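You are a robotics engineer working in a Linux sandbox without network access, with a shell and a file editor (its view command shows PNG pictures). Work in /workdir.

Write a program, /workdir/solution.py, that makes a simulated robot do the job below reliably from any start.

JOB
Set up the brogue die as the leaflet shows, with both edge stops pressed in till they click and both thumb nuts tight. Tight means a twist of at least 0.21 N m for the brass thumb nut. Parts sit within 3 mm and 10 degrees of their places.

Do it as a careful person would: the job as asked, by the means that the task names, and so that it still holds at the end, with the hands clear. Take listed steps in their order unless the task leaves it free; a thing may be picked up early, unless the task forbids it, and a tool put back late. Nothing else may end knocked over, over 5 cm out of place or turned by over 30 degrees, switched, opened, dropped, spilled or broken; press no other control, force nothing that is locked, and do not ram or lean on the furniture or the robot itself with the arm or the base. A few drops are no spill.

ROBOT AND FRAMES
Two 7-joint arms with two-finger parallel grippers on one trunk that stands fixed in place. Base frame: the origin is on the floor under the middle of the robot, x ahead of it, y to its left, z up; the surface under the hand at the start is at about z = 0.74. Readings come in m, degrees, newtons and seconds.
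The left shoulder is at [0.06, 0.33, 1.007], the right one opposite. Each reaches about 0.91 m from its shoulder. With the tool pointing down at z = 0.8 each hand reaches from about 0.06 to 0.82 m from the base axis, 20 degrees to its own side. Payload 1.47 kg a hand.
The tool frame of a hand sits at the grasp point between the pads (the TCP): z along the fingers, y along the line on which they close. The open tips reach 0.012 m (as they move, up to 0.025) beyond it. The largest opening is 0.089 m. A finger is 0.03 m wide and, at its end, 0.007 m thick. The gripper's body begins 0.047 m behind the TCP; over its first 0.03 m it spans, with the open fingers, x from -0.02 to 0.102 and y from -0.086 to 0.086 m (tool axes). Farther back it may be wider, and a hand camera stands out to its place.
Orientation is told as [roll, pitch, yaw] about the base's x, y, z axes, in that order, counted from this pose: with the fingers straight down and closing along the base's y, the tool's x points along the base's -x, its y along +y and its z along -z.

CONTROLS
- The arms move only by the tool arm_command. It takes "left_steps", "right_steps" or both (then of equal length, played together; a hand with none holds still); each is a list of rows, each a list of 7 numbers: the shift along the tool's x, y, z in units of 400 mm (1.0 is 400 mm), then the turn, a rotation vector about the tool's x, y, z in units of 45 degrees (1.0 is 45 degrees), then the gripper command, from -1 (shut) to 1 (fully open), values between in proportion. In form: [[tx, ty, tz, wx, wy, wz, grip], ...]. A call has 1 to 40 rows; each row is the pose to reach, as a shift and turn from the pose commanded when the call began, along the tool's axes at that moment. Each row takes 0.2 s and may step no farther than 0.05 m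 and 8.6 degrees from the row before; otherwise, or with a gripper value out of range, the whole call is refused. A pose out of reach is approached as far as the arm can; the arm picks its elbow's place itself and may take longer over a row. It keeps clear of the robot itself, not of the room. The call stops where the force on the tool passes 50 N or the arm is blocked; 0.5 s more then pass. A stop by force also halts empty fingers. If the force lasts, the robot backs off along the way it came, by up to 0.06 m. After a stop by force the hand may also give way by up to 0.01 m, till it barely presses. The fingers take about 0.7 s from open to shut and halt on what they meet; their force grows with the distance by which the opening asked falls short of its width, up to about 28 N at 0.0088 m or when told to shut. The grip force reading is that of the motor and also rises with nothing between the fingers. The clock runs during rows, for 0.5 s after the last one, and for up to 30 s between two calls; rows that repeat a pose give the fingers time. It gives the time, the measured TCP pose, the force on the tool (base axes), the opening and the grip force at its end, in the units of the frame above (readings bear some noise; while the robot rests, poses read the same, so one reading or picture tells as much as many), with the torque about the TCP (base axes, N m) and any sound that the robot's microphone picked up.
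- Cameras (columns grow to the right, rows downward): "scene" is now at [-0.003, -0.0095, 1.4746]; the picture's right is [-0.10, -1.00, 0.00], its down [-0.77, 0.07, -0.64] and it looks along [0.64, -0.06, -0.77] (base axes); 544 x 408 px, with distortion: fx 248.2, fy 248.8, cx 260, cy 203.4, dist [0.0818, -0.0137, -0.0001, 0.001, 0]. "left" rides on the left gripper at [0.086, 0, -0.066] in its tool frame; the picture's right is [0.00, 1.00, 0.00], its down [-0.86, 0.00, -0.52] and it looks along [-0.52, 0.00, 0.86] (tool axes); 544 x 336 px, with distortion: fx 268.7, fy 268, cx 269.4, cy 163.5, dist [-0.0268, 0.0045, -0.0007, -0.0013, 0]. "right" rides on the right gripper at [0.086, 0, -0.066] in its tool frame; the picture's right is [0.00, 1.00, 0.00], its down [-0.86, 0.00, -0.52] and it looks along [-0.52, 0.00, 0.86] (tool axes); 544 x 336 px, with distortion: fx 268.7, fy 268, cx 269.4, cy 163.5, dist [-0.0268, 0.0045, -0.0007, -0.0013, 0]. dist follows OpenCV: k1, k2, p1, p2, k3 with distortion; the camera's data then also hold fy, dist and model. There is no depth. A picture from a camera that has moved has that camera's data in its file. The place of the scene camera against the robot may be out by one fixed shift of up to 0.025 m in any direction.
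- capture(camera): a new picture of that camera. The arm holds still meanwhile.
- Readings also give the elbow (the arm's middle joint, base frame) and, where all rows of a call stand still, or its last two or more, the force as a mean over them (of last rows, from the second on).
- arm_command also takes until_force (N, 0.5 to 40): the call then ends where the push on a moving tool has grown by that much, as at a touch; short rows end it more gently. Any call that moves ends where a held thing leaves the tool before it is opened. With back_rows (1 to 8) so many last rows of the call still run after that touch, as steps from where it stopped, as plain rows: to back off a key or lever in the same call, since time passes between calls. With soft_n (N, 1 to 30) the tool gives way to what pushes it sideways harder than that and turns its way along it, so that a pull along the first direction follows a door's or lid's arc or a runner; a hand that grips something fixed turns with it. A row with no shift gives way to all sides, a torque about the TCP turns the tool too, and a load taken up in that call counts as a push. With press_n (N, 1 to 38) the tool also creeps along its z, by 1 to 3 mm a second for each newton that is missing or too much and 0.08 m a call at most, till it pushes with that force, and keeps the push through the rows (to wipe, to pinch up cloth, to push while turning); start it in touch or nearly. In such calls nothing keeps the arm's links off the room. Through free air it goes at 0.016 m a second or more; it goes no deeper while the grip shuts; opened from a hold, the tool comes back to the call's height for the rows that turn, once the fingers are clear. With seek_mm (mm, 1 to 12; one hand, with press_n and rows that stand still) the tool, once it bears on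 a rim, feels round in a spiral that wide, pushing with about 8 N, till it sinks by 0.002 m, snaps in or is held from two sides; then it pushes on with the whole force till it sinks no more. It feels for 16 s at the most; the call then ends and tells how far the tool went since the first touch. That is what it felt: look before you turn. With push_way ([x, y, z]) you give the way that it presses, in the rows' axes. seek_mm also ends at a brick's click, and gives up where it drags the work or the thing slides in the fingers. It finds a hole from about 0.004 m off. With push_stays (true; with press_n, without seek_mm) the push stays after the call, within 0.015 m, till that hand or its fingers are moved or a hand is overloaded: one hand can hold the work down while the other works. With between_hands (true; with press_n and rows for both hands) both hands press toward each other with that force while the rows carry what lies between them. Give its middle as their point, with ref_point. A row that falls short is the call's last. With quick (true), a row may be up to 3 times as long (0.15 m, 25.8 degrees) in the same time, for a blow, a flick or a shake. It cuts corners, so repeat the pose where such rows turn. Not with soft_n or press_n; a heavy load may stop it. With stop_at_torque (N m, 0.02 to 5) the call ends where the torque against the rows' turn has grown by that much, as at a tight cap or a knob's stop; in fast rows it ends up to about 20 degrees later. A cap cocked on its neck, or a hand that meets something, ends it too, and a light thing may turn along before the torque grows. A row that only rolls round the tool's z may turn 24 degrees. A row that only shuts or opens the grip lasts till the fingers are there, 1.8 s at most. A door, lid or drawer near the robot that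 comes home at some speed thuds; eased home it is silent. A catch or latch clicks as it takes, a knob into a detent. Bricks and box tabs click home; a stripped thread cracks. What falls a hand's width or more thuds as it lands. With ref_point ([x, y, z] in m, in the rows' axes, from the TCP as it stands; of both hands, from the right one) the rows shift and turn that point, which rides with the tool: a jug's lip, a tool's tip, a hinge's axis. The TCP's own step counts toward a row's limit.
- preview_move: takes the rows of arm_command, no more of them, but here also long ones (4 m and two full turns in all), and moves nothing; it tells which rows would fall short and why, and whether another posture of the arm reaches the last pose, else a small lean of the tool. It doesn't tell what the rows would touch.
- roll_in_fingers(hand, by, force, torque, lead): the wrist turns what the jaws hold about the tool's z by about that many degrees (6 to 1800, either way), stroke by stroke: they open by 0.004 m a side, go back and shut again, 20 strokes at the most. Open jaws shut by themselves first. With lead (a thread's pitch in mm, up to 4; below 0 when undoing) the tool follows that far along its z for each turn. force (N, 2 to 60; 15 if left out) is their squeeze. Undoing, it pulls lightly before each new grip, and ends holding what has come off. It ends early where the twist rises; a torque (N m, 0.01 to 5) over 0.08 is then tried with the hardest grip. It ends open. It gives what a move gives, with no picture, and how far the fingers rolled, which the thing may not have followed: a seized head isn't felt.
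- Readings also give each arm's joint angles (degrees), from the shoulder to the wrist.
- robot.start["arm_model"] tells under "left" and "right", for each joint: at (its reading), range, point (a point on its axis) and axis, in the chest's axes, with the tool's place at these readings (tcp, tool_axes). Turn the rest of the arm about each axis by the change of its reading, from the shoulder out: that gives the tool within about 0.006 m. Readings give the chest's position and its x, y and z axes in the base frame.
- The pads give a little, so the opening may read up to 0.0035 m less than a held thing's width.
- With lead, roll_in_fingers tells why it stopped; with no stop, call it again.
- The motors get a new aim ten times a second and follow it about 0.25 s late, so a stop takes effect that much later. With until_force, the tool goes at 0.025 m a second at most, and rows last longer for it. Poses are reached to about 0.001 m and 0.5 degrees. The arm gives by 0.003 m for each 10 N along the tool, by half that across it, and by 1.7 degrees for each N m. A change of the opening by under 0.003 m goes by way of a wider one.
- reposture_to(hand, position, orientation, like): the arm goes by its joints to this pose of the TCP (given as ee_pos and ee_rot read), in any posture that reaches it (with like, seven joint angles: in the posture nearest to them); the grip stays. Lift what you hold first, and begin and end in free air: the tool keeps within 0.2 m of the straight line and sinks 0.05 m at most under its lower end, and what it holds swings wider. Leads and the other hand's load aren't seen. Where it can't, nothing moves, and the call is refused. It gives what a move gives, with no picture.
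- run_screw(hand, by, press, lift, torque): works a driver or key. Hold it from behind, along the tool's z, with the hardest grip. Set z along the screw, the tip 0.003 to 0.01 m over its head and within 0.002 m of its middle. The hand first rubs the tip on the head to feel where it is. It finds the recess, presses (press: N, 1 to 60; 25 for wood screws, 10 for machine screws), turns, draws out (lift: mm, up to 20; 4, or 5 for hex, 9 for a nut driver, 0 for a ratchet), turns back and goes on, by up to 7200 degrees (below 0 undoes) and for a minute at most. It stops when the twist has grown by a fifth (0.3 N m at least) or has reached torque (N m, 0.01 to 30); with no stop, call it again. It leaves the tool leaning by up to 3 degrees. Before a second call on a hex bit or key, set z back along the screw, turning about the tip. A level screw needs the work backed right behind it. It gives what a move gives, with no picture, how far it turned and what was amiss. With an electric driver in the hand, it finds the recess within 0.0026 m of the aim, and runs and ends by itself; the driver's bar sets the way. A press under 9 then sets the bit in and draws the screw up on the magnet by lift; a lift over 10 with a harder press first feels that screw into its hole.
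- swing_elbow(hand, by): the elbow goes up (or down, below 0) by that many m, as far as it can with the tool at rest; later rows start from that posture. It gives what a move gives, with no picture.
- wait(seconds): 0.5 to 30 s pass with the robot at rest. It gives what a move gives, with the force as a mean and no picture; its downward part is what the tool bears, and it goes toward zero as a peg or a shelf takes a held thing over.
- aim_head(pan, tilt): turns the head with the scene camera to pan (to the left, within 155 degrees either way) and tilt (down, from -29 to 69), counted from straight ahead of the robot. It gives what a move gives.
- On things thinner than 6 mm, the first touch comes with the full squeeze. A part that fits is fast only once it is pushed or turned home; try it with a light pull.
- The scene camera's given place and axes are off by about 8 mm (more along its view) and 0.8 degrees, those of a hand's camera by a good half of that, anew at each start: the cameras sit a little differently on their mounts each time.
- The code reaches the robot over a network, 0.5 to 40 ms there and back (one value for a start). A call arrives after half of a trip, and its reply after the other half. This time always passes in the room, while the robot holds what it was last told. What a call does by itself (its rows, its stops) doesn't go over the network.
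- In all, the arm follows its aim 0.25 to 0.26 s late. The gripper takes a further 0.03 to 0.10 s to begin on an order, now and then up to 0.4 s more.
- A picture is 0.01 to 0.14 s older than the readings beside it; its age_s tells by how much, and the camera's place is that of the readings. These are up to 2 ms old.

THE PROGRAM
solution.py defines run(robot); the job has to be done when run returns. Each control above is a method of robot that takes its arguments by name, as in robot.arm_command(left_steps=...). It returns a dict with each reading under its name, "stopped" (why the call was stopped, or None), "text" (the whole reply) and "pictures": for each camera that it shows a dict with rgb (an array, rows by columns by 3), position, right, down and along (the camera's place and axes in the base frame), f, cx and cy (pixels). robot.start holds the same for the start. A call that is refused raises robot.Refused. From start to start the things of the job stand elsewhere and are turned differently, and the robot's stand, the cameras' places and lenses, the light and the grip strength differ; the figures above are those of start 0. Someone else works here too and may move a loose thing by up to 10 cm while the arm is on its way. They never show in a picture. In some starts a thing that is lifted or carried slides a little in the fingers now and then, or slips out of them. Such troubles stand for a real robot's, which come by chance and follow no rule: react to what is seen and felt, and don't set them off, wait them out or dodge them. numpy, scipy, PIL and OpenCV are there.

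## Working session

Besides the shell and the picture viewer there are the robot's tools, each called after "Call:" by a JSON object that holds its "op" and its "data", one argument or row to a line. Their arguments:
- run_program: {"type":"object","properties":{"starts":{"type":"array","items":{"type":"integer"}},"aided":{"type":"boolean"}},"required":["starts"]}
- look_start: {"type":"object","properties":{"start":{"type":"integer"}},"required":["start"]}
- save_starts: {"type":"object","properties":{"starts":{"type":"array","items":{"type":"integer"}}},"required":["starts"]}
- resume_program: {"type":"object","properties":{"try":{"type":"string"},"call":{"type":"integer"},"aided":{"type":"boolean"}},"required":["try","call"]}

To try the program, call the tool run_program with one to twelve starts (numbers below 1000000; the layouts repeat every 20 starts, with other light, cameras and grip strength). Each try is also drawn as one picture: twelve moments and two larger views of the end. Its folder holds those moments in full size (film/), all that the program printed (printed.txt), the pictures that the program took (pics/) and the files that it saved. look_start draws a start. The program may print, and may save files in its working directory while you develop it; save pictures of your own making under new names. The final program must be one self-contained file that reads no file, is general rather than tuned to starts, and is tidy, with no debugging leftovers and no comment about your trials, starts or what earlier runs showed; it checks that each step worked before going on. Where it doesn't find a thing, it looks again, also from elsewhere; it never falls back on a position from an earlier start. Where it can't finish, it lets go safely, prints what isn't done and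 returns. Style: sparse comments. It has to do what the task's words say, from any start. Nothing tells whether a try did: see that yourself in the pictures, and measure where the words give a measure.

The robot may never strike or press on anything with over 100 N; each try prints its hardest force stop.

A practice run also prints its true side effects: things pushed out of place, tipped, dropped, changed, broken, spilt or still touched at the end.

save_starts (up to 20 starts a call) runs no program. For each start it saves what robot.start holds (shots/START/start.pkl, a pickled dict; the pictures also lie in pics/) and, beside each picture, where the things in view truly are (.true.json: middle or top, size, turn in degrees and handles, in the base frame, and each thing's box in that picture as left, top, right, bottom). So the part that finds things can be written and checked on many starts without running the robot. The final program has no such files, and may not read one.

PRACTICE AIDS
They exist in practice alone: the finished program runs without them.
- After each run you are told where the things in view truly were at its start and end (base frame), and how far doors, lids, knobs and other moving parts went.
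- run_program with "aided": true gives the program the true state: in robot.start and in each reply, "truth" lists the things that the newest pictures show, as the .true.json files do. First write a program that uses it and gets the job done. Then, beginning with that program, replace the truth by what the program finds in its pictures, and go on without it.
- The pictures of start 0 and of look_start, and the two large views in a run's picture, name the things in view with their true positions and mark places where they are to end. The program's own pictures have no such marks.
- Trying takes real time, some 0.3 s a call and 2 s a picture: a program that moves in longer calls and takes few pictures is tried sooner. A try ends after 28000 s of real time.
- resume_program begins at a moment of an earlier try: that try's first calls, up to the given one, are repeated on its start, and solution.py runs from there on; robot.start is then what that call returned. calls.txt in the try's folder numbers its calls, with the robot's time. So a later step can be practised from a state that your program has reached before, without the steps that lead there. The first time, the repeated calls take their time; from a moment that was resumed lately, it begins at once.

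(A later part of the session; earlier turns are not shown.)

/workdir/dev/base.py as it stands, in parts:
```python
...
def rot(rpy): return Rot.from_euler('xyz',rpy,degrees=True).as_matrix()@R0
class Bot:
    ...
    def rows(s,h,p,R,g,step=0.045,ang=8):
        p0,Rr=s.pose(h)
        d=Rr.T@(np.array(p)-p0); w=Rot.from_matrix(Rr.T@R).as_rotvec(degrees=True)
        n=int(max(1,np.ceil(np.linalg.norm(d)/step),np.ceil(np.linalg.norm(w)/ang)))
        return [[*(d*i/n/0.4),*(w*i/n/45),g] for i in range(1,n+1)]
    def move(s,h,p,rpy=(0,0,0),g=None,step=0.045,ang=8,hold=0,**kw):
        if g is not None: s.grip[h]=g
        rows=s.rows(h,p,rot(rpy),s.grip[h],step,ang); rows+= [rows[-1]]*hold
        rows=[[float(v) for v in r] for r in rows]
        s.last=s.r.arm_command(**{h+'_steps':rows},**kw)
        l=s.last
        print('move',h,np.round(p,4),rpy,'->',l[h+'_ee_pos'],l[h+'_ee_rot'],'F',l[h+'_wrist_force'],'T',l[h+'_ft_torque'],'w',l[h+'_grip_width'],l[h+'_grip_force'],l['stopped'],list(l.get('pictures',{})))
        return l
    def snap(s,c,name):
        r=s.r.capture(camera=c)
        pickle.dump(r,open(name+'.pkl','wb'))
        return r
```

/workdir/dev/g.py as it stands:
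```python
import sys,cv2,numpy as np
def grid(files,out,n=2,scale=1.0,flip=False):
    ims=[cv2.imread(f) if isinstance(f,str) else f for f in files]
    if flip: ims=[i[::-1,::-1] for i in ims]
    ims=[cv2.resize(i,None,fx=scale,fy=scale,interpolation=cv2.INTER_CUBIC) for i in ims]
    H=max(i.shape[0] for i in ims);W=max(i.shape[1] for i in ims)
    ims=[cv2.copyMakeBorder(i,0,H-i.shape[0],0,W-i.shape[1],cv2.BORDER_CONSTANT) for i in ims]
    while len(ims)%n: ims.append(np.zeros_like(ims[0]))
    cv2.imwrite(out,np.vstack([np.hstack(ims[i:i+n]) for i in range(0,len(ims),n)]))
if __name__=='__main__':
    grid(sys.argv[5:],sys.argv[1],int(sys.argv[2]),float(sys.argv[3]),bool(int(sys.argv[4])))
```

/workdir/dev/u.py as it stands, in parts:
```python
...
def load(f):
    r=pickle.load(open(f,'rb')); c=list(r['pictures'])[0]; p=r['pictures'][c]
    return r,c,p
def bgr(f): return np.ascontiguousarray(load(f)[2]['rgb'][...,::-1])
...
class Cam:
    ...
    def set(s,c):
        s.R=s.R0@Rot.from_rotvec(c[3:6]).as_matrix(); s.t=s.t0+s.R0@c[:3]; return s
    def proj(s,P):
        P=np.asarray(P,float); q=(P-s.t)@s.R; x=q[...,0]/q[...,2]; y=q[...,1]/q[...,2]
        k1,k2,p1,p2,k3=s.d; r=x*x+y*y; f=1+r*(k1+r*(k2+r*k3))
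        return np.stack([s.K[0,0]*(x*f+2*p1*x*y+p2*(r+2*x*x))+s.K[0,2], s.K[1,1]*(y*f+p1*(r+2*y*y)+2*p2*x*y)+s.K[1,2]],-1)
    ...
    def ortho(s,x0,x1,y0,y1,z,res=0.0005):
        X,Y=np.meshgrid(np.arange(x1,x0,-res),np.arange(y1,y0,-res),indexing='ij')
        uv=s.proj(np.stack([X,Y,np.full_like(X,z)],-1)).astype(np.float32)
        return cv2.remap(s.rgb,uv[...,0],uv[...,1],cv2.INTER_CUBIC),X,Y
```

```bash
cd /workdir; cat > dev/ba.py <<'E'
from u import *
import glob
D='/workdir/runs/004_start0/'
die=[(sx*.013,y,.0045) for sx in(-1,1) for y in(-.044,0,.044)]+[(0,y,.006) for y in(-.066,-.022,.022,.066)]+[(0,y,.007) for y in(-.088,.088)]+[(.037,y,.004) for y in(-.066,.066)]
pl=[(sx*.013,y,.0035) for sx in(-1,1) for y in(-.044,0,.044)]+[(0,y,.0055) for y in(-.066,-.022,.022,.066)]+[(0,y,.006) for y in(-.088,.088)]+[(0,y,.0055) for y in(-.115,.115)]
P0=np.array([[.635+x,-.03+y,.776] for x,y,r in die]+[[.515+x,-.03+y,.772] for x,y,r in pl]); rad=np.array([r for *_,r in die+pl])
def meas(c,P,r,tol):
    w=r+0.003+tol
    uv=c.proj(P)
    if not(15<uv[0]<529 and 15<uv[1]<321) or (P-c.t)@c.R[:,2]<0.03: return None
    im,X,Y=c.ortho(P[0]-w,P[0]+w,P[1]-w,P[1]+w,P[2],0.0002)
    g=im.astype(float).max(2); hi=np.percentile(g,70); lo=np.percentile(g,2)
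    if hi-lo<25: return None
    n,l,st,ce=cv2.connectedComponentsWithStats((g<(hi+lo)/2).astype(np.uint8))
    for i in range(1,n):
        x,y,ww,hh,a=st[i]
        if x==0 or y==0 or x+ww==g.shape[1] or y+hh==g.shape[0]: continue
        rr=np.sqrt(a/np.pi)*.0002
        if .7*r<rr<1.3*r:
            q=np.array([X[l==i].mean(),Y[l==i].mean(),P[2]])
            if np.linalg.norm(q-P)<tol+.001: return c.proj(q),rr
cams=[];side=[]
for f in sorted(glob.glob(D+'[RL]*.pkl')):
    r,h,p=load(f); cams.append(Cam(p)); side.append(int(h=='left'))
corr=np.zeros((2,6));P=P0.copy()
for it,tol in enumerate((.005,.003,.0015,.001)):
    obs=[]
    for k,c in enumerate(cams):
        c.set(corr[side[k]])
        for j in range(len(P)):
            m=meas(c,P[j],rad[j],tol)
            if m: obs.append((k,j,*m[0],m[1]))
    obs=np.array(obs);K=obs[:,0].astype(int);J=obs[:,1].astype(int)
    def res(v):
        cr=v[:12].reshape(2,6);Q=v[12:].reshape(-1,3); o=np.zeros((len(obs),2))
        for k,c in enumerate(cams):
            m=K==k
            if m.any(): o[m]=c.set(cr[side[k]]).proj(Q[J[m]])-obs[m,2:4]
        return o.ravel()
    s=least_squares(res,np.r_[corr.ravel(),P.ravel()],loss='soft_l1',f_scale=.3,x_scale=1e-3)
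    corr=s.x[:12].reshape(2,6);P=s.x[12:].reshape(-1,3); e=res(s.x).reshape(-1,2)
    print(len(obs),np.sqrt((e**2).mean()),np.median(abs(e)),np.round(corr[:,:3]*1000,2),np.round(np.degrees(corr[:,3:]),3))
for j in range(len(P)): print(j,np.round(P[j]*1000,2),'dia',round(np.median(obs[J==j,4])*2000,2),(J==j).sum())
for k in range(len(cams)):
    if (K==k).any(): print(k,(K==k).sum(),np.round(e[K==k].mean(0),2),np.round(e[K==k].std(0),2))
np.save('corr0.npy',corr)
E
cd dev; python3 ba.py
```

```text
389 0.808329395006793 0.20883105342842612 [[ 1.17  1.31 -6.62]
 [ 1.71  0.95 -3.63]] [[ 0.285  0.511  0.335]
 [-0.429 -0.167  0.519]]
469 0.7401209188029382 0.2076807518304804 [[ 1.35  1.23 -6.62]
 [ 1.73  1.   -3.71]] [[ 0.277  0.469  0.335]
 [-0.406 -0.164  0.562]]
471 0.7377047706607428 0.20397454346039012 [[ 1.37  1.23 -6.62]
 [ 1.71  1.   -3.72]] [[ 0.275  0.463  0.335]
 [-0.407 -0.158  0.562]]
459 0.6249614146928902 0.19813594052695294 [[ 1.4   1.19 -6.62]
 [ 1.87  1.15 -3.86]] [[ 0.281  0.473  0.325]
 [-0.349 -0.185  0.58 ]]
0 [621.   -73.5  776.55] dia 9.18 23
1 [621.1  -29.49 776.42] dia 9.2 24
2 [621.13  14.59 776.42] dia 9.2 24
3 [647.03 -73.56 776.56] dia 9.03 22
4 [647.08 -29.52 776.49] dia 9.06 23
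5 [647.1   14.5  776.46] dia 9.01 24
6 [633.95 -95.55 776.61] dia 12.06 23
7 [634.05 -51.52 776.46] dia 12.11 24
8 [634.08  -7.48 776.41] dia 12.09 23
9 [634.01  36.52 776.6 ] dia 12.08 26
10 [ 633.9  -117.57  776.69] dia 12.65 22
11 [634.14  58.64 776.61] dia 12.78 18
12 [671.02 -95.55 776.59] dia 7.87 20
13 [671.07  36.47 776.45] dia 7.83 23
14 [501.04 -73.41 772.52] dia 6.94 10
15 [501.03 -29.4  772.49] dia 6.97 10
16 [501.03  14.61 772.45] dia 7.01 9
17 [526.98 -73.48 772.52] dia 6.92 13
18 [527.08 -29.43 772.38] dia 6.93 14
19 [527.07  14.6  772.43] dia 6.97 11
20 [513.97 -95.42 772.56] dia 10.46 10
21 [514.07 -51.31 772.51] dia 10.45 10
22 [514.1   -7.37 772.39] dia 10.61 10
23 [514.11  36.62 772.42] dia 10.55 9
24 [ 514.   -117.43  772.52] dia 11.1 9
25 [514.14  58.66 772.36] dia 11.07 8
26 [ 514.18 -145.39  772.5 ] dia 10.42 9
27 [514.13  86.59 772.57] dia 10.51 8
0 17 [0.16 0.27] [0.21 0.22]
1 14 [ 0.29 -0.45] [0.25 0.18]
2 21 [-2.22 -0.11] [0.84 0.29]
3 16 [-2.1  -0.44] [0.56 0.26]
4 15 [1.47 1.23] [0.95 0.54]
5 14 [0.17 0.6 ] [0.06 0.21]
6 13 [ 0.28 -0.25] [0.38 0.06]
7 12 [ 0.03 -0.02] [0.15 0.26]
8 3 [1.87 0.47] [0.55 0.27]
9 14 [-0.37 -0.03] [0.35 0.1 ]
10 3 [ 1.49 -0.01] [0.31 0.07]
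11 17 [0.22 0.04] [0.09 0.06]
12 14 [0.02 0.31] [0.09 0.07]
13 21 [ 0.15 -0.15] [0.13 0.09]
14 22 [ 0.03 -0.3 ] [0.08 0.08]
15 22 [ 0.6  -0.04] [0.2 0.1]
16 23 [0.26 0.04] [0.11 0.1 ]
17 14 [-0.    0.04] [0.12 0.07]
18 12 [-0.24  0.27] [0.13 0.1 ]
19 13 [-0.16  0.13] [0.06 0.1 ]
20 14 [-0.23 -0.2 ] [0.07 0.07]
21 14 [-0.23  0.42] [0.08 0.08]
22 26 [-0.19 -0.01] [0.1  0.08]
23 24 [0.47 0.13] [0.29 0.1 ]
24 22 [-0.15  0.01] [0.13 0.14]
25 28 [-0.27 -0.1 ] [0.16 0.13]
26 5 [-0.08  0.03] [0.19 0.08]
27 13 [-0.26  0.04] [0.23 0.1 ]
28 1 [0.4  0.13] [0. 0.]
29 12 [ 0.03 -0.23] [0.12 0.06]
```

```bash
cd /workdir; cat >> dev/ba.py <<'E'
print('-----')
side=np.array(side)
for sd in (0,1):
    M=side[K]==sd
    def res(v):
        Q=P0+v[6:9]; o=np.zeros((len(obs),2))
        for k,c in enumerate(cams):
            m=K==k
            if m.any() and side[k]==sd: o[m]=c.set(v[:6]).proj(Q[J[m]])-obs[m,2:4]
        return o[M].ravel()
    s=least_squares(res,np.zeros(9),x_scale=1e-3); v=s.x
    print(sd,np.sqrt((s.fun**2).mean()),np.round(v[:3]*1e3,2),np.round(np.degrees(v[3:6]),3),np.round(v[6:]*1e3,2))
    for k,c in enumerate(cams):
        m=K==k
        if m.sum()>8 and side[k]==sd:
            t=least_squares(lambda w:(c.set(w).proj(P0[J[m]])-obs[m,2:4]).ravel(),v[:6],x_scale=1e-3)
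            t2=least_squares(lambda w:(c.set(v[:6]).proj(P0[J[m]]+w)-obs[m,2:4]).ravel(),v[6:9],x_scale=1e-3)
            print('  ',k,m.sum(),np.round(np.sqrt((t.fun**2).mean()),2),np.round(t.x[:3]*1e3,2),np.round(np.degrees(t.x[3:]),2),'shift',np.round(t2.x*1e3,2),np.round(np.sqrt((t2.fun**2).mean()),2),c.p['age_s'])
E
cd dev; python3 ba.py | sed -n '/-----/,$p'
```

```text
-----
0 0.3225789695183297 [ 1.41  1.19 -6.62] [0.294 0.505 0.308] [-1.1   0.62  0.58]
   11 17 0.04 [ 0.58  2.53 -5.82] [0.44 0.59 0.33] shift [-0.98  0.45  0.33] 0.05 0.047
   12 14 0.05 [ 0.56  1.78 -5.26] [0.22 0.57 0.32] shift [-1.41  0.61  0.72] 0.06 0.02
   13 21 0.15 [ 0.97  1.32 -5.85] [0.36 0.35 0.24] shift [-0.97  0.45  0.82] 0.18 0.043
   14 22 0.14 [ 0.48  1.02 -6.19] [0.35 0.44 0.27] shift [-0.94  0.69  0.61] 0.15 0.041
   15 22 0.16 [ 0.87  2.18 -5.75] [0.4  0.81 0.41] shift [-1.17  0.4   0.66] 0.24 0.047
   16 23 0.07 [ 1.74  2.04 -5.99] [0.43 0.67 0.33] shift [-1.    0.58  0.47] 0.12 0.023
   17 14 0.04 [ 0.48  1.37 -5.61] [0.29 0.6  0.35] shift [-0.95  0.61  0.42] 0.06 0.038
   18 12 0.05 [-0.1   2.2  -5.99] [0.33 0.66 0.27] shift [-1.14  0.8   0.53] 0.08 0.037
   19 13 0.04 [ 0.9   1.96 -5.27] [0.34 0.52 0.32] shift [-1.25  0.74  0.63] 0.05 0.037
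   20 14 0.07 [ 0.69  1.39 -5.33] [0.21 0.53 0.32] shift [-1.05  0.66  0.83] 0.08 0.034
   21 14 0.05 [ 0.46  1.9  -5.59] [0.25 0.55 0.33] shift [-1.29  0.82  0.52] 0.06 0.041
   22 26 0.25 [ 0.51  1.06 -5.15] [0.09 0.53 0.36] shift [-1.16  0.83  0.76] 0.29 0.048
   23 24 0.36 [ 0.81  1.37 -4.88] [0.09 0.57 0.33] shift [-1.45  0.41  0.92] 0.41 0.044
   24 22 0.06 [-0.02  1.26 -6.19] [0.38 0.54 0.31] shift [-1.21  0.58  0.58] 0.08 0.046
   25 28 0.24 [ 0.41  0.84 -5.06] [0.2  0.54 0.33] shift [-1.35  0.88  0.69] 0.26 0.048
   27 13 0.27 [ 1.83  1.05 -4.86] [0.21 0.37 0.41] shift [-1.93  0.05  0.72] 0.39 0.045
   29 12 0.04 [ 0.63  1.33 -5.66] [0.31 0.54 0.33] shift [-0.76  0.7   0.43] 0.05 0.033
1 0.307044834417008 [ 0.49  2.07 -2.16] [-0.53  -0.023  0.443] [ 1.   -0.49  0.59]
   0 17 0.06 [ 1.21  1.03 -2.15] [-0.53 -0.1   0.42] shift [ 0.88 -0.37  0.54] 0.07 0.045
   1 14 0.09 [ 1.15  0.24 -2.06] [-0.71 -0.06  0.43] shift [ 1.03 -0.52  0.66] 0.09 0.042
   2 21 0.18 [-0.72  1.07 -2.21] [-0.5   0.18  0.54] shift [ 0.98 -0.31  0.72] 0.22 0.032
   3 16 0.14 [-0.65  1.42 -2.34] [-0.3   0.18  0.59] shift [ 1.15 -0.76  0.91] 0.21 0.027
   4 15 0.16 [ 3.    1.73 -1.81] [-0.44 -0.35  0.31] shift [ 1.19 -0.86  1.06] 0.24 0.02
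   5 14 0.06 [ 1.13  1.04 -2.69] [-0.54 -0.07  0.44] shift [ 1.   -0.47  0.54] 0.06 0.044
   6 13 0.08 [ 0.51  0.64 -2.16] [-0.65  0.03  0.36] shift [ 0.87 -0.36  0.41] 0.09 0.024
   7 12 0.06 [ 1.32  1.1  -2.12] [-0.54 -0.06  0.44] shift [ 0.78 -0.42  0.78] 0.06 0.024
   9 14 0.15 [-0.22  1.5  -2.57] [-0.41  0.06  0.44] shift [ 0.85 -0.29  0.68] 0.17 0.023
```

```bash
cd /workdir; cat dev/base.py > solution.py; cat >> solution.py <<'E'
def run(robot):
    b=Bot(robot)
    def raw(h,rows,**kw):
        b.last=l=robot.arm_command(**{h+'_steps':rows},**kw)
        print('raw',np.round(np.array(rows[-1][:3])*400,2),len(rows),'t',l['time_s'],l[h+'_ee_pos'],l[h+'_ee_rot'],l[h+'_joint angles'],l[h+'_grip_width'])
    b.move('right',[0.45,-0.35,1.0],(0,0,0))
    b.move('left',[0.6,0.1,0.9],(0,0,0))
    for i in range(3): raw('left',[[0,0,0,0,0,0,1]])
    for i in range(5): raw('left',[[0.3/400,0,0,0,0,0,1]])
    for i in range(4): raw('left',[[-0.3/400,0,0,0,0,0,1]])
    for i in range(4): raw('left',[[0,0.3/400,0,0,0,0,1]])
    for i in range(4): raw('left',[[0,-0.3/400,0,0,0,0,1]])
    for i in range(2):
        raw('left',[[0,0,30/400,0,0,0,1]]); raw('left',[[0,0,0,0,0,0,1]]); raw('left',[[0,0,-30/400,0,0,0,1]]);raw('left',[[0,0,0,0,0,0,1]])
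    raw('left',[[0,0,k*3/400,0,0,0,1] for k in range(1,11)]);raw('left',[[0,0,-k*3/400,0,0,0,1] for k in range(1,11)])
    for i in range(4): b.move('left',[0.62,0.0,0.88],(0,0,0))
    b.move('left',[0.55,0.1,0.95],(0,0,90));b.move('left',[0.55,0.1,0.95],(0,0,180)); print(b.last['left_joint angles'])
    b.move('left',[0.62,-0.03,0.86],(0,35,180));print(b.last['left_joint angles']); b.snap('left','A0')
    b.move('left',[0.685,-0.196,0.86],(0,40,180));print(b.last['left_joint angles']); b.snap('left','A1'); b.snap('scene','A2')
    print(robot.preview_move(left_steps=b.rows('left',[0.75,-0.25,0.86],rot((0,40,180)),1,step=1,ang=180)))
    b.move('left',[0.55,0.1,0.95],(0,0,180))
    b.move('left',[0.50,0.0,0.90],(0,0,90),g=-0.7,hold=3)
    b.move('right',[0.42,-0.2,0.95],(0,0,0))
    b.move('right',[0.45,-0.15,0.90],(0,-40,55)); b.snap('right','F0')
    b.move('left',[0.50,0.0,0.90],(0,0,135)); b.snap('right','F1')
    b.move('left',[0.50,0.0,0.90],(0,0,160)); b.snap('right','F2')
    b.move('left',[0.50,0.0,0.90],(0,0,70)); b.snap('right','F3');b.snap('left','F4')
    b.move('left',[0.50,0.0,0.90],(0,0,70),g=-1,hold=2); b.snap('left','F5')
E
```

```text
(no output)
```

Call:
{"op": "run_program", "data": {
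  "starts": [0]
}}

```text
start 0: the program ran to its end; ended at 62 s after 58 calls; force stops 0; side effects: none; picture: runs/005_start0/film.png
truly, at the start (base frame, m): large punch middle [0.54, 0.244, 0.778], turned -90.0 degrees; large punch middle [0.595, 0.2, 0.778], turned -90.0 degrees; large punch middle [0.65, 0.288, 0.778], turned -90.0 degrees; large punch middle [0.65, 0.156, 0.778], turned -90.0 degrees; small punch middle [0.54, 0.288, 0.778], turned -90.0 degrees; small punch middle [0.54, 0.2, 0.778], turned -90.0 degrees; small punch middle [0.595, 0.244, 0.778], turned -90.0 degrees; small punch middle [0.595, 0.156, 0.778], turned -90.0 degrees; small punch middle [0.65, 0.244, 0.778], turned -90.0 degrees; small punch middle [0.65, 0.2, 0.778], turned -90.0 degrees; diamond punch middle [0.54, 0.156, 0.778], turned -90.0 degrees; diamond punch middle [0.595, 0.288, 0.778], turned -90.0 degrees; blue stripper plate middle [0.515, -0.03, 0.768], turned -90.0 degrees; red rubber spring middle [0.482, -0.297, 0.768], turned 78.0 degrees; brass thumb nut middle [0.515, -0.194, 0.762], turned 61.0 degrees; yellow edge stop middle [0.68, -0.258, 0.781], turned -90.0 degrees
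truly, at the end (base frame, m): large punch middle [0.54, 0.244, 0.778], turned -90.0 degrees; large punch middle [0.595, 0.2, 0.778], turned -90.0 degrees; large punch middle [0.65, 0.288, 0.778], turned -90.0 degrees; large punch middle [0.65, 0.156, 0.778], turned -90.0 degrees; small punch middle [0.54, 0.288, 0.778], turned -90.0 degrees; small punch middle [0.54, 0.2, 0.778], turned -90.0 degrees; small punch middle [0.595, 0.244, 0.778], turned -90.0 degrees; small punch middle [0.595, 0.156, 0.778], turned -90.0 degrees; small punch middle [0.65, 0.244, 0.778], turned -90.0 degrees; small punch middle [0.65, 0.2, 0.778], turned -90.0 degrees; diamond punch middle [0.54, 0.156, 0.778], turned -90.0 degrees; diamond punch middle [0.595, 0.288, 0.778], turned -90.0 degrees; blue stripper plate middle [0.515, -0.03, 0.768], turned -90.0 degrees; red rubber spring middle [0.482, -0.297, 0.768], turned 78.0 degrees; red rubber spring middle [0.728, -0.355, 0.768], turned 0.0 degrees; brass thumb nut middle [0.515, -0.194, 0.762], turned 61.0 degrees
0.3, -0.2, -0.7] T [0.0, -0.02, -0.01] w 0.089 0.1 None []
move left [0.62 0.   0.88] (0, 0, 0) -> [0.6204, 0.0002, 0.8792] [0.0, 0.2, -0.2] F [0.7, -0.2, 0.6] T [0.02, 0.02, 0.0] w 0.089 0.1 None []
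move left [0.55 0.1  0.95] (0, 0, 90) -> [0.549, 0.0998, 0.9501] [-0.3, -0.3, 90.0] F [0.4, 0.4, 0.3] T [0.0, 0.01, -0.03] w 0.089 0.1 None []
move left [0.55 0.1  0.95] (0, 0, 180) -> [0.5504, 0.1004, 0.9504] [0.1, -0.2, -179.8] F [0.4, -1.0, -0.4] T [0.02, 0.02, 0.01] w 0.089 0.1 None []
[157.9, -23.0, -125.0, 100.8, -20.1, 67.0, 39.1]
move left [ 0.62 -0.03  0.86] (0, 35, 180) -> [0.6207, -0.0305, 0.8606] [0.3, 34.9, -179.7] F [0.4, -0.1, 0.3] T [-0.05, 0.05, 0.02] w 0.089 0.1 None []
[173.8, -44.7, -125.6, 99.8, -84.5, 49.8, 89.8]
move left [ 0.685 -0.196  0.86 ] (0, 40, 180) -> [0.6467, -0.0979, 0.8597] [-0.1, 37.0, 179.7] F [0.3, 0.1, -0.8] T [0.01, 0.02, -0.04] w 0.089 0.1 None []
[175.4, -81.9, -92.0, 84.6, -118.3, 82.7, 82.2]
{'stopped': None, 'text': 'left hand would fall short: row 1 (row 1: joint 1 at its end (1 is at the shoulder); short by 0.184 m and 3.0 degrees; no clear posture reaches the last pose from here)', 'left hand would fall short': 'row 1 (row 1: joint 1 at its end (1 is at the shoulder); short by 0.184 m and 3.0 degrees; no clear posture reaches the last pose from here)', 'pictures': {}}
move left [0.55 0.1  0.95] (0, 0, 180) -> [0.5495, 0.0987, 0.9502] [-0.1, 0.3, 179.9] F [-0.2, 0.7, -0.3] T [0.01, 0.01, 0.01] w 0.089 0.0 None []
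move left [0.5 0.  0.9] (0, 0, 90) -> [0.5016, -0.0005, 0.8998] [-0.1, 0.0, 90.5] F [-0.8, 0.1, -0.2] T [-0.02, 0.0, 0.01] w 0.0136 0.0 None []
move right [ 0.42 -0.2   0.95] (0, 0, 0) -> [0.4201, -0.2014, 0.9486] [-0.2, 0.0, 0.0] F [-0.2, -0.3, 0.2] T [0.0, -0.01, -0.01] w 0.089 0.0 None []
move right [ 0.45 -0.15  0.9 ] (0, -40, 55) -> [0.4506, -0.1484, 0.9013] [0.0, -40.4, 55.0] F [-0.5, 0.8, -0.3] T [-0.04, 0.0, 0.0] w 0.089 0.1 None []
move left [0.5 0.  0.9] (0, 0, 135) -> [0.4992, -0.0005, 0.8996] [0.2, -0.1, 134.6] F [0.1, -0.1, 0.1] T [-0.03, -0.01, 0.01] w 0.0136 0.1 None []
move left [0.5 0.  0.9] (0, 0, 160) -> [0.4995, 0.0008, 0.9005] [0.1, -0.2, 160.0] F [0.6, 0.3, 0.0] T [-0.02, 0.0, -0.01] w 0.0136 0.1 None []
move left [0.5 0.  0.9] (0, 0, 70) -> [0.5006, 0.0001, 0.8994] [-0.3, 0.1, 69.9] F [-0.3, 0.4, 0.5] T [0.02, 0.0, -0.03] w 0.0136 0.1 None []
move left [0.5 0.  0.9] (0, 0, 70) -> [0.5003, 0.0003, 0.9002] [-0.3, 0.1, 70.0] F [0.1, 0.7, -0.7] T [-0.02, 0.01, -0.01] w 0.0 22.5 None []
```

```bash
cd /workdir; cut -c1-150 runs/005_start0/printed.txt | head -36; python3 -c "
import sys; sys.path.insert(0,'dev')
from u import *
D='runs/005_start0/'
grid([bgr(D+f+'.pkl') for f in ('A0','A2','F0','F1','F2','F3','F4','F5')],'dev/v.png',2,1.3,True)
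"
```

```text
move right [ 0.45 -0.35  1.  ] (0, 0, 0) -> [0.4502, -0.3495, 0.9997] [0.1, 0.1, 0.1] F [0.1, 0.6, 0.8] T [-0.01, 0.02, 0.02] w 0.089 0.2 None []
move left [0.6 0.1 0.9] (0, 0, 0) -> [0.5999, 0.1011, 0.901] [0.2, 0.1, 0.2] F [0.3, 0.7, 0.3] T [-0.02, 0.04, -0.03] w 0.089 0.1 None []
raw [0 0 0] 1 t 4.5 [0.5998, 0.1001, 0.901] [0.0, -0.1, 0.1] [151.9, -52.8, -105.1, 90.3, -52.0, 77.8, -127.0] 0.089
raw [0 0 0] 1 t 5.2 [0.5997, 0.1002, 0.901] [0.0, -0.1, 0.1] [151.9, -52.8, -105.1, 90.3, -52.0, 77.8, -127.0] 0.089
raw [0 0 0] 1 t 6.0 [0.5997, 0.1002, 0.901] [0.0, -0.1, 0.1] [151.9, -52.8, -105.1, 90.3, -52.0, 77.8, -127.0] 0.089
raw [0.3 0.  0. ] 1 t 6.7 [0.5997, 0.1002, 0.901] [0.0, -0.1, 0.1] [151.9, -52.8, -105.1, 90.3, -52.0, 77.8, -127.0] 0.089
raw [0.3 0.  0. ] 1 t 7.4 [0.5997, 0.1002, 0.901] [0.0, -0.1, 0.1] [151.9, -52.8, -105.1, 90.3, -52.0, 77.8, -127.0] 0.089
raw [0.3 0.  0. ] 1 t 8.2 [0.5989, 0.0999, 0.9012] [0.0, -0.1, 0.1] [151.7, -52.7, -104.9, 90.6, -51.9, 77.7, -126.9] 0.089
raw [0.3 0.  0. ] 1 t 8.9 [0.599, 0.1, 0.9011] [0.0, -0.1, 0.1] [151.7, -52.8, -105.0, 90.6, -51.9, 77.7, -126.9] 0.089
raw [0.3 0.  0. ] 1 t 9.6 [0.5989, 0.1, 0.9011] [0.0, -0.1, 0.1] [151.7, -52.8, -105.0, 90.6, -51.9, 77.7, -126.9] 0.089
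raw [-0.3  0.   0. ] 1 t 10.4 [0.5988, 0.1001, 0.8998] [0.0, -0.1, 0.1] [151.7, -52.8, -105.0, 90.7, -52.0, 77.6, -126.9] 0.089
raw [-0.3  0.   0. ] 1 t 11.1 [0.5987, 0.1, 0.8999] [0.0, -0.1, 0.1] [151.7, -52.8, -105.0, 90.7, -52.0, 77.6, -126.8] 0.089
raw [-0.3  0.   0. ] 1 t 11.8 [0.5988, 0.1001, 0.8999] [0.0, -0.1, 0.1] [151.7, -52.8, -105.0, 90.7, -52.0, 77.6, -126.9] 0.089
raw [-0.3  0.   0. ] 1 t 12.6 [0.5996, 0.1001, 0.8999] [0.0, 0.0, 0.1] [151.9, -52.9, -105.1, 90.4, -52.0, 77.7, -126.9] 0.089
raw [0.  0.3 0. ] 1 t 13.3 [0.5993, 0.1, 0.9002] [0.0, -0.1, 0.1] [151.8, -52.9, -105.1, 90.5, -52.0, 77.7, -126.9] 0.089
raw [0.  0.3 0. ] 1 t 14.1 [0.5993, 0.1, 0.9002] [0.0, -0.1, 0.1] [151.8, -52.9, -105.1, 90.5, -52.0, 77.7, -126.9] 0.089
raw [0.  0.3 0. ] 1 t 14.8 [0.5993, 0.1, 0.9001] [0.0, -0.1, 0.1] [151.8, -52.9, -105.1, 90.5, -52.0, 77.7, -126.9] 0.089
raw [0.  0.3 0. ] 1 t 15.5 [0.5996, 0.101, 0.9002] [0.0, -0.1, 0.1] [151.7, -52.9, -105.0, 90.6, -52.0, 77.7, -127.0] 0.089
raw [ 0.  -0.3  0. ] 1 t 16.3 [0.5996, 0.1011, 0.9002] [0.0, -0.1, 0.1] [151.7, -52.9, -105.0, 90.6, -52.0, 77.7, -127.0] 0.089
raw [ 0.  -0.3  0. ] 1 t 17.0 [0.5996, 0.101, 0.9001] [0.0, -0.1, 0.1] [151.7, -52.9, -105.0, 90.6, -52.0, 77.7, -127.0] 0.089
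raw [ 0.  -0.3  0. ] 1 t 17.8 [0.5995, 0.1, 0.9003] [0.0, -0.1, 0.1] [151.8, -52.9, -105.1, 90.5, -52.0, 77.7, -126.9] 0.089
raw [ 0.  -0.3  0. ] 1 t 18.5 [0.5995, 0.1, 0.9003] [0.0, -0.1, 0.1] [151.8, -52.9, -105.0, 90.5, -52.0, 77.7, -126.9] 0.089
raw [ 0.  0. 30.] 1 t 19.4 [0.5987, 0.1006, 0.869] [0.0, 0.0, 0.1] [151.8, -54.9, -106.9, 92.7, -54.3, 74.7, -125.7] 0.089
raw [0 0 0] 1 t 20.1 [0.5989, 0.1004, 0.8694] [0.0, 0.0, 0.1] [151.8, -54.9, -106.8, 92.7, -54.3, 74.7, -125.7] 0.089
raw [  0.   0. -30.] 1 t 20.9 [0.5994, 0.1002, 0.9001] [0.0, -0.1, 0.1] [151.7, -53.2, -104.7, 90.5, -52.4, 77.9, -126.7] 0.089
raw [0 0 0] 1 t 21.6 [0.5994, 0.0999, 0.9001] [0.0, -0.1, 0.1] [151.8, -53.2, -104.8, 90.4, -52.4, 78.0, -126.7] 0.089
raw [ 0.  0. 30.] 1 t 22.5 [0.5988, 0.0999, 0.8694] [0.0, 0.0, 0.1] [151.9, -55.3, -106.6, 92.5, -54.7, 75.0, -125.5] 0.089
raw [0 0 0] 1 t 23.2 [0.5988, 0.0998, 0.8695] [0.0, 0.0, 0.1] [151.9, -55.3, -106.6, 92.5, -54.7, 75.0, -125.5] 0.089
raw [  0.   0. -30.] 1 t 24.1 [0.5989, 0.0992, 0.9004] [0.0, -0.1, 0.1] [151.7, -53.4, -104.3, 90.5, -52.7, 78.1, -126.5] 0.089
raw [0 0 0] 1 t 24.9 [0.5985, 0.0992, 0.8998] [0.0, 0.0, 0.1] [151.7, -53.5, -104.4, 90.5, -52.7, 78.1, -126.5] 0.089
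raw [ 0.  0. 30.] 10 t 27.4 [0.5994, 0.0998, 0.8696] [0.0, 0.0, 0.1] [152.2, -54.7, -107.3, 92.4, -54.0, 74.6, -125.9] 0.089
raw [  0.   0. -30.] 10 t 29.9 [0.5998, 0.0997, 0.9003] [0.0, -0.1, 0.1] [152.0, -52.9, -105.1, 90.4, -52.0, 77.7, -126.9] 0.089
move left [0.62 0.   0.88] (0, 0, 0) -> [0.6201, 0.0016, 0.8804] [0.0, -0.1, 0.1] F [-0.6, 0.3, -1.1] T [0.0, 0.0, -0.01] w 0.089 0.0 None []
move left [0.62 0.   0.88] (0, 0, 0) -> [0.6207, -0.0, 0.8795] [0.0, 0.4, -0.3] F [0.3, 0.0, -0.1] T [0.0, 0.02, 0.02] w 0.089 0.0 None []
move left [0.62 0.   0.88] (0, 0, 0) -> [0.6183, -0.0019, 0.8802] [-0.1, -0.2, 0.2] F [-0.3, -0.2, -0.7] T [0.0, -0.02, -0.01] w 0.089 0.1 None []
move left [0.62 0.   0.88] (0, 0, 0) -> [0.6204, 0.0002, 0.8792] [0.0, 0.2, -0.2] F [0.7, -0.2, 0.6] T [0.02, 0.02, 0.0] w 0.089 0.1 None []
```

View /workdir/dev/v.png

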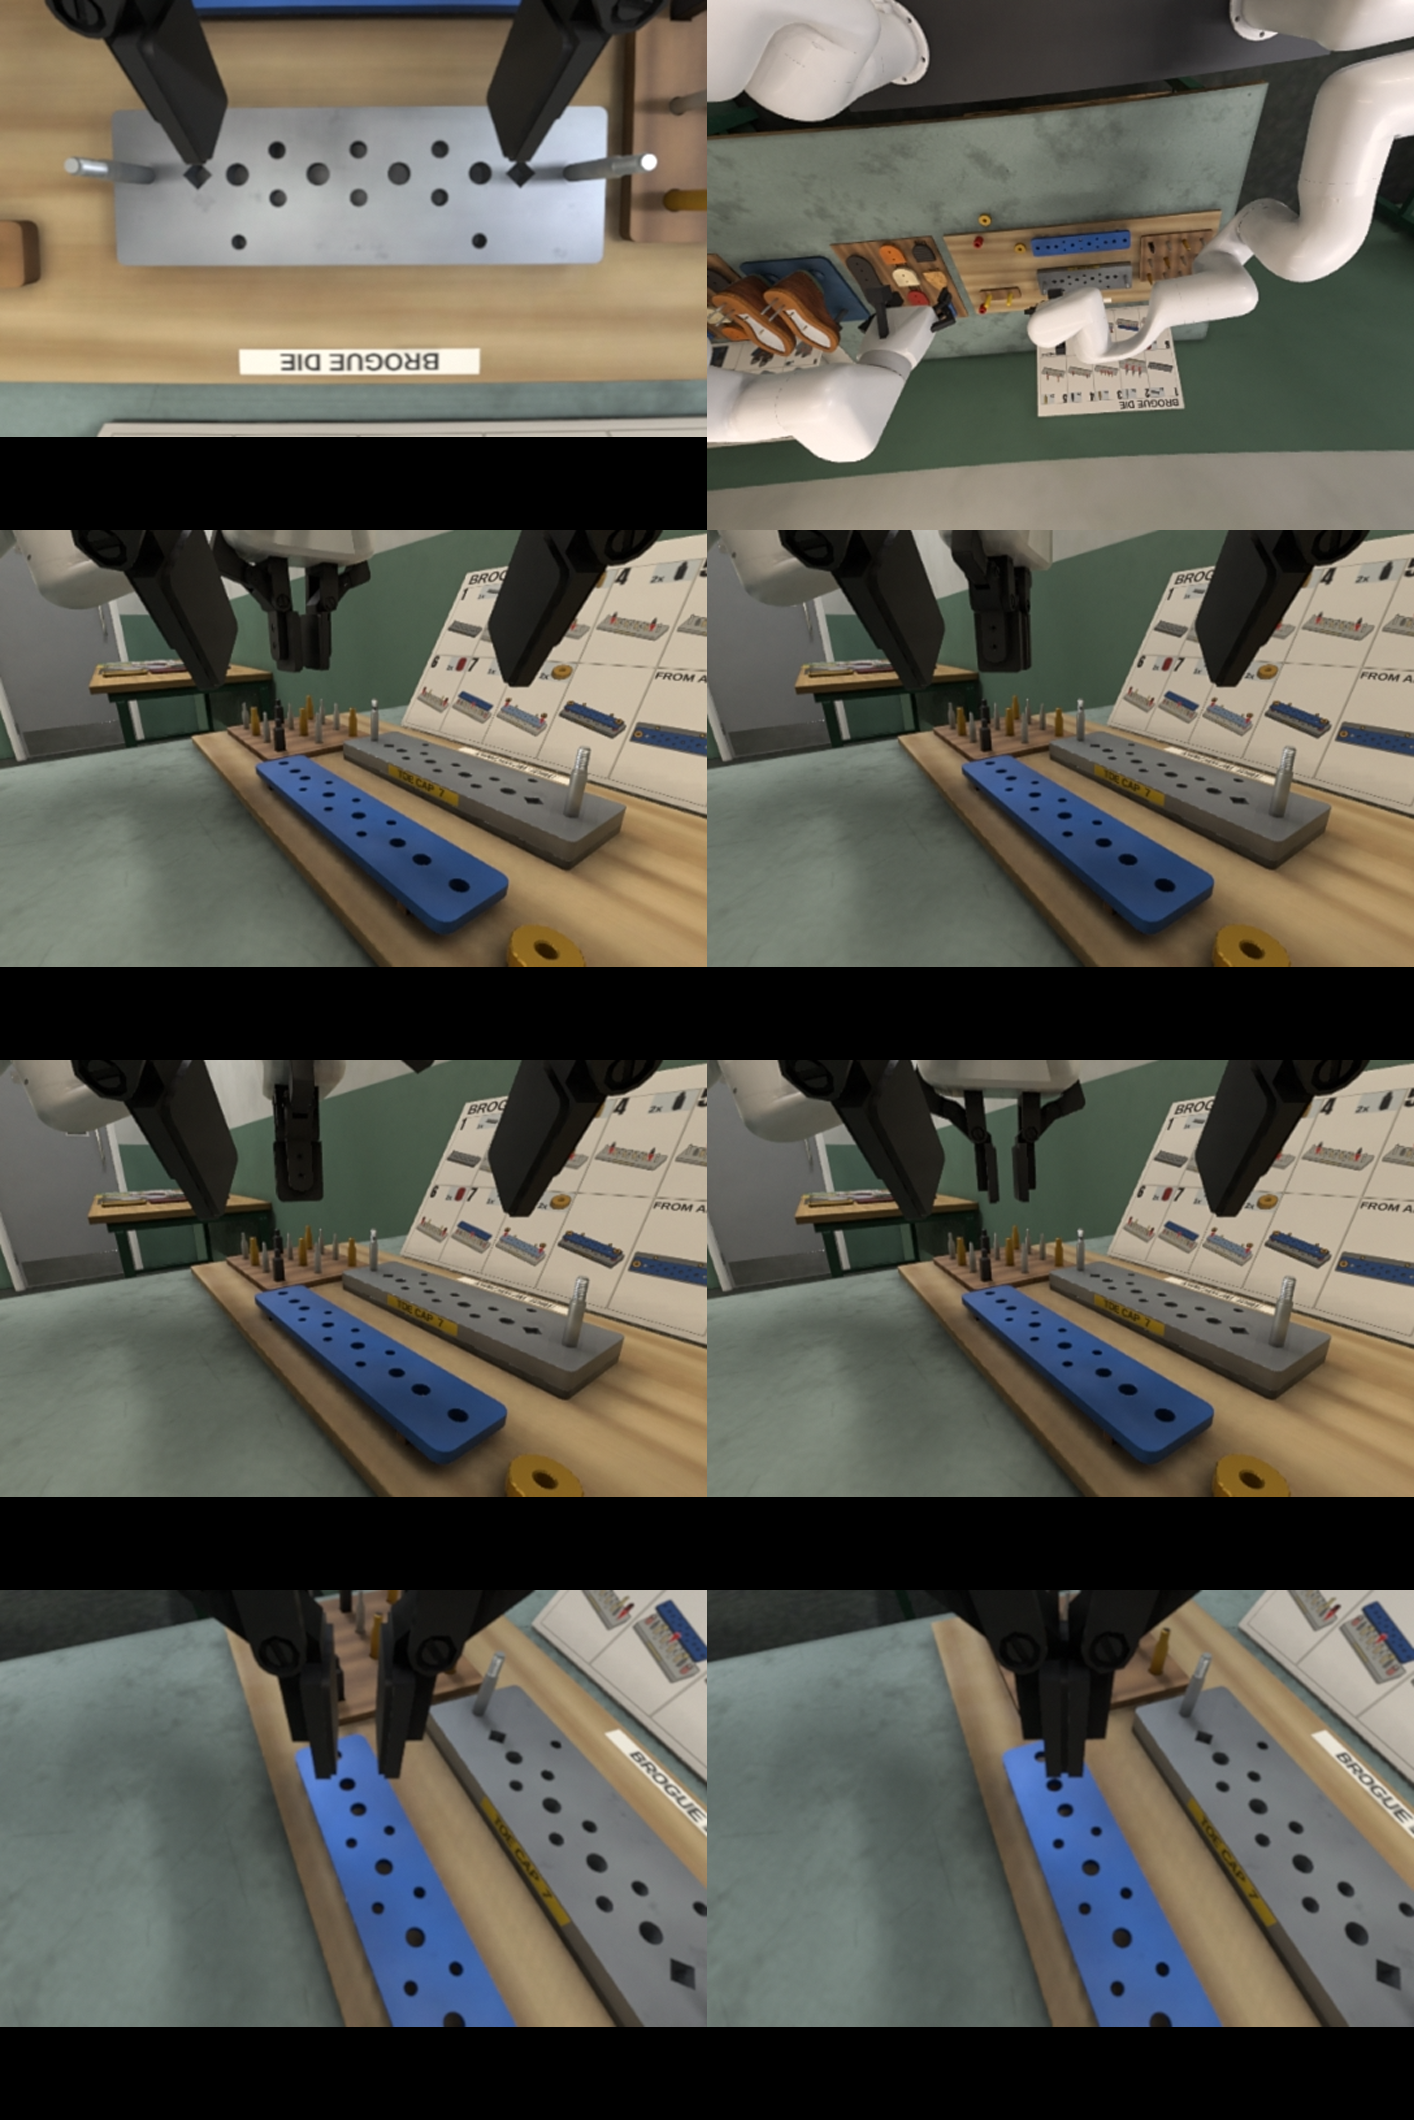

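```bash
cd /workdir; cat > dev/kin.py <<'E'
from u import *
class Kin:
    def __init__(s,st,h):
        m=st['arm_model'][h]; s.q0=np.radians(m['at']); s.lim=np.radians(m['range'])
        C=np.array(st['chest axes']).T; o=np.array(st['chest position'])
        s.pt=np.array(m['point'])@C.T+o; s.ax=np.array(m['axis'])@C.T; s.ax/=np.linalg.norm(s.ax,axis=1)[:,None]
        s.p=C@m['tcp']+o; s.R=C@np.array(m['tool_axes']).T
    def fk(s,q):
        R=np.eye(3);t=np.zeros(3);P=[];A=[]
        for i in range(7):
            P.append(R@s.pt[i]+t);A.append(R@s.ax[i])
            r=Rot.from_rotvec(s.ax[i]*(q[i]-s.q0[i])).as_matrix()
            t=R@(s.pt[i]-r@s.pt[i])+t;R=R@r
        return R@s.p+t,R@s.R,np.array(P),np.array(A)
    def ik(s,p,R,qr,w=0.003):
        def f(q):
            a,B,P,_=s.fk(q)
            return np.r_[(a-p),0.3*Rot.from_matrix(B@R.T).as_rotvec(),w*(q-qr)*[0,0,3,0,0,0,0],1e-4*(q-qr)]
        r=least_squares(f,qr,bounds=(s.lim[:,0],s.lim[:,1])); return r.x,np.linalg.norm(r.fun[:6])
if __name__=='__main__':
    st=pickle.load(open('/workdir/shots/1/start.pkl','rb'))
    np.set_printoptions(suppress=True,precision=3,linewidth=200)
    k=Kin(st,'left'); print(k.fk(np.zeros(7)))
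    print(k.fk(np.radians([175.4, -81.9, -92.0, 84.6, -118.3, 82.7, 82.2]))[:3])
    for p,rpy in [([.45,.3,1.0],(0,0,0)),([.54,.156,.81],(0,0,0)),([.54,.338,.81],(0,-25,0)),([.7,.338,.81],(0,-25,0)),([.7,.056,.81],(0,-25,0)),([.685,-.196,.81],(0,-25,0)),([.685,-.196,.81],(0,-35,0)),([.685,-.196,.81],(0,-45,0)),([.685,-.196,.81],(0,-25,-45)),([.685,-.218,.81],(0,-30,-45)),([.685,-.218,.81],(0,-35,-45)),([.685,-.196,.81],(0,40,180)),([.685,-.218,.81],(0,35,135)),([.54,.338,.81],(0,40,180))]:
        q,e=k.ik(np.array(p),rot(rpy),np.radians([30,40,0,90,0,60,-150 if abs(rpy[2])<90 else 30]))
        print(p,rpy,np.degrees(q).round(),round(e*1000,1),k.fk(q)[2][3])
E
cd dev; python3 kin.py
```

```text
(array([-0.041,  0.33 ,  1.889]), array([[-1.   ,  0.001,  0.   ],
       [-0.001, -1.   , -0.   ],
       [ 0.   , -0.   ,  1.   ]]), array([[ 0.06 ,  0.33 ,  1.007],
       [ 0.06 ,  0.33 ,  1.007],
       [ 0.06 ,  0.33 ,  1.3  ],
       [ 0.112,  0.33 ,  1.3  ],
       [ 0.035,  0.33 ,  1.643],
       [ 0.035,  0.33 ,  1.643],
       [-0.041,  0.33 ,  1.74 ]]), array([[ 0.,  0., -1.],
       [-0.,  1.,  0.],
       [-0., -0., -1.],
       [-0.,  1.,  0.],
       [-0.,  0., -1.],
       [-0.,  1.,  0.],
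       [-0.,  0., -1.]]))
(array([ 0.646, -0.099,  0.859]), array([[ 0.799, -0.006,  0.601],
       [-0.005, -1.   , -0.003],
       [ 0.601, -0.001, -0.799]]), array([[ 0.06 ,  0.33 ,  1.007],
       [ 0.06 ,  0.33 ,  1.007],
       [ 0.349,  0.353,  1.048],
       [ 0.353,  0.301,  1.047],
       [ 0.49 , -0.022,  1.05 ],
       [ 0.49 , -0.022,  1.05 ],
       [ 0.556, -0.098,  0.979]]))
[0.45, 0.3, 1.0] (0, 0, 0) [   7.  -16.   -2.  128.   -1.   68. -175.] 0.1 [0.029 0.336 1.303]
[0.54, 0.156, 0.81] (0, 0, 0) [  20.   20.   -0.  119.   -0.   41. -160.] 0.0 [0.202 0.279 1.264]
[0.54, 0.338, 0.81] (0, -25, 0) [  -8.   10.    5.  147.   -8.   -2. -175.] 0.2 [0.162 0.339 1.287]
[0.7, 0.338, 0.81] (0, -25, 0) [  -6.   32.    5.  111.   -8.   12. -175.] 0.1 [0.259 0.347 1.228]
[0.7, 0.056, 0.81] (0, -25, 0) [  24.   41.   -0.   92.  -24.   25. -136.] 0.0 [0.272 0.234 1.192]
[0.685, -0.196, 0.81] (0, -25, 0) [  46.   80.   -7.   23.  -12.   58. -130.] 15.5 [0.273 0.122 1.008]
[0.685, -0.196, 0.81] (0, -35, 0) [  45.   75.   -0.   34.  -32.   50. -118.] 0.0 [0.269 0.119 1.03 ]
[0.685, -0.196, 0.81] (0, -45, 0) [  46.   68.   -0.   49.  -52.   40. -100.] 0.0 [0.264 0.121 1.066]
[0.685, -0.196, 0.81] (0, -25, -45) [  29.   75.   33.   37.  -36.   48. -175.] 1.6 [0.305 0.164 1.038]
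[0.685, -0.218, 0.81] (0, -30, -45) [  32.   75.   26.   38.  -29.   40. -175.] 1.0 [0.299 0.156 1.037]
[0.685, -0.218, 0.81] (0, -35, -45) [  32.   69.   18.   51.  -22.   27. -175.] 0.4 [0.299 0.162 1.064]
[0.685, -0.196, 0.81] (0, 40, 180) [ 45.  71.  -0.  44. -42.  43.  71.] 0.0 [0.266 0.121 1.055]
[0.685, -0.218, 0.81] (0, 35, 135) [41. 68.  0. 51.  5. 26. -8.] 0.0 [0.28  0.139 1.069]
[0.54, 0.338, 0.81] (0, 40, 180) [ -2.  16.  -0. 155.  -2. -30.   1.] 0.0 [0.19  0.334 1.275]
```

```bash
cd /workdir; cat dev/base.py > solution.py; cat >> solution.py <<'E'
def run(robot):
    b=Bot(robot)
    def J(h): print(h,b.last[h+'_joint angles'],b.last[h+'_elbow'],b.last[h+'_ee_pos'],b.last[h+'_ee_rot'],b.last['time_s'])
    for h,p,like in (('left',[0.5,0.33,1.05],[0,5,0,110,0,70,0]),('right',[0.5,-0.33,1.05],[0,5,0,110,0,70,0])):
        b.move(h,p,(0,0,0)); J(h)
        try:
            b.last=robot.reposture_to(hand=h,position=p,orientation=[0,0,180],like=like); J(h)
        except robot.Refused as e: print('refused',e)
    for p,rpy in [([.54,.156,.88],(0,30,180)),([.7,.338,.88],(0,30,180)),([.685,-.196,.88],(0,40,180)),([.54,.156,.88],(0,30,180)),([.685,-.196,.88],(0,40,180)),([.685,-.218,.88],(0,35,135)),([.54,.156,.88],(0,0,180)),([.62,0,.88],(0,0,180)),([.54,.156,.88],(0,0,180)),([.62,0,.88],(0,0,180)),([.54,.156,.88],(0,0,180))]:
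        b.move('left',p,rpy);J('left')
    b.move('left',[0.50,0.0,0.90],(0,0,135),g=-0.8,hold=3)
    b.move('right',[0.42,-0.2,0.95],(0,0,90));J('right')
    b.move('right',[0.42,-0.15,0.93],(0,-50,90));J('right')
    b.move('right',[0.50,-0.06,0.925],(0,-55,90));J('right'); b.snap('right','F0')
    b.move('left',[0.50,0.0,0.90],(0,0,180)); b.snap('right','F1')
    b.move('left',[0.50,0.0,0.90],(0,0,90)); b.snap('right','F2')
E
```

```text
(no output)
```

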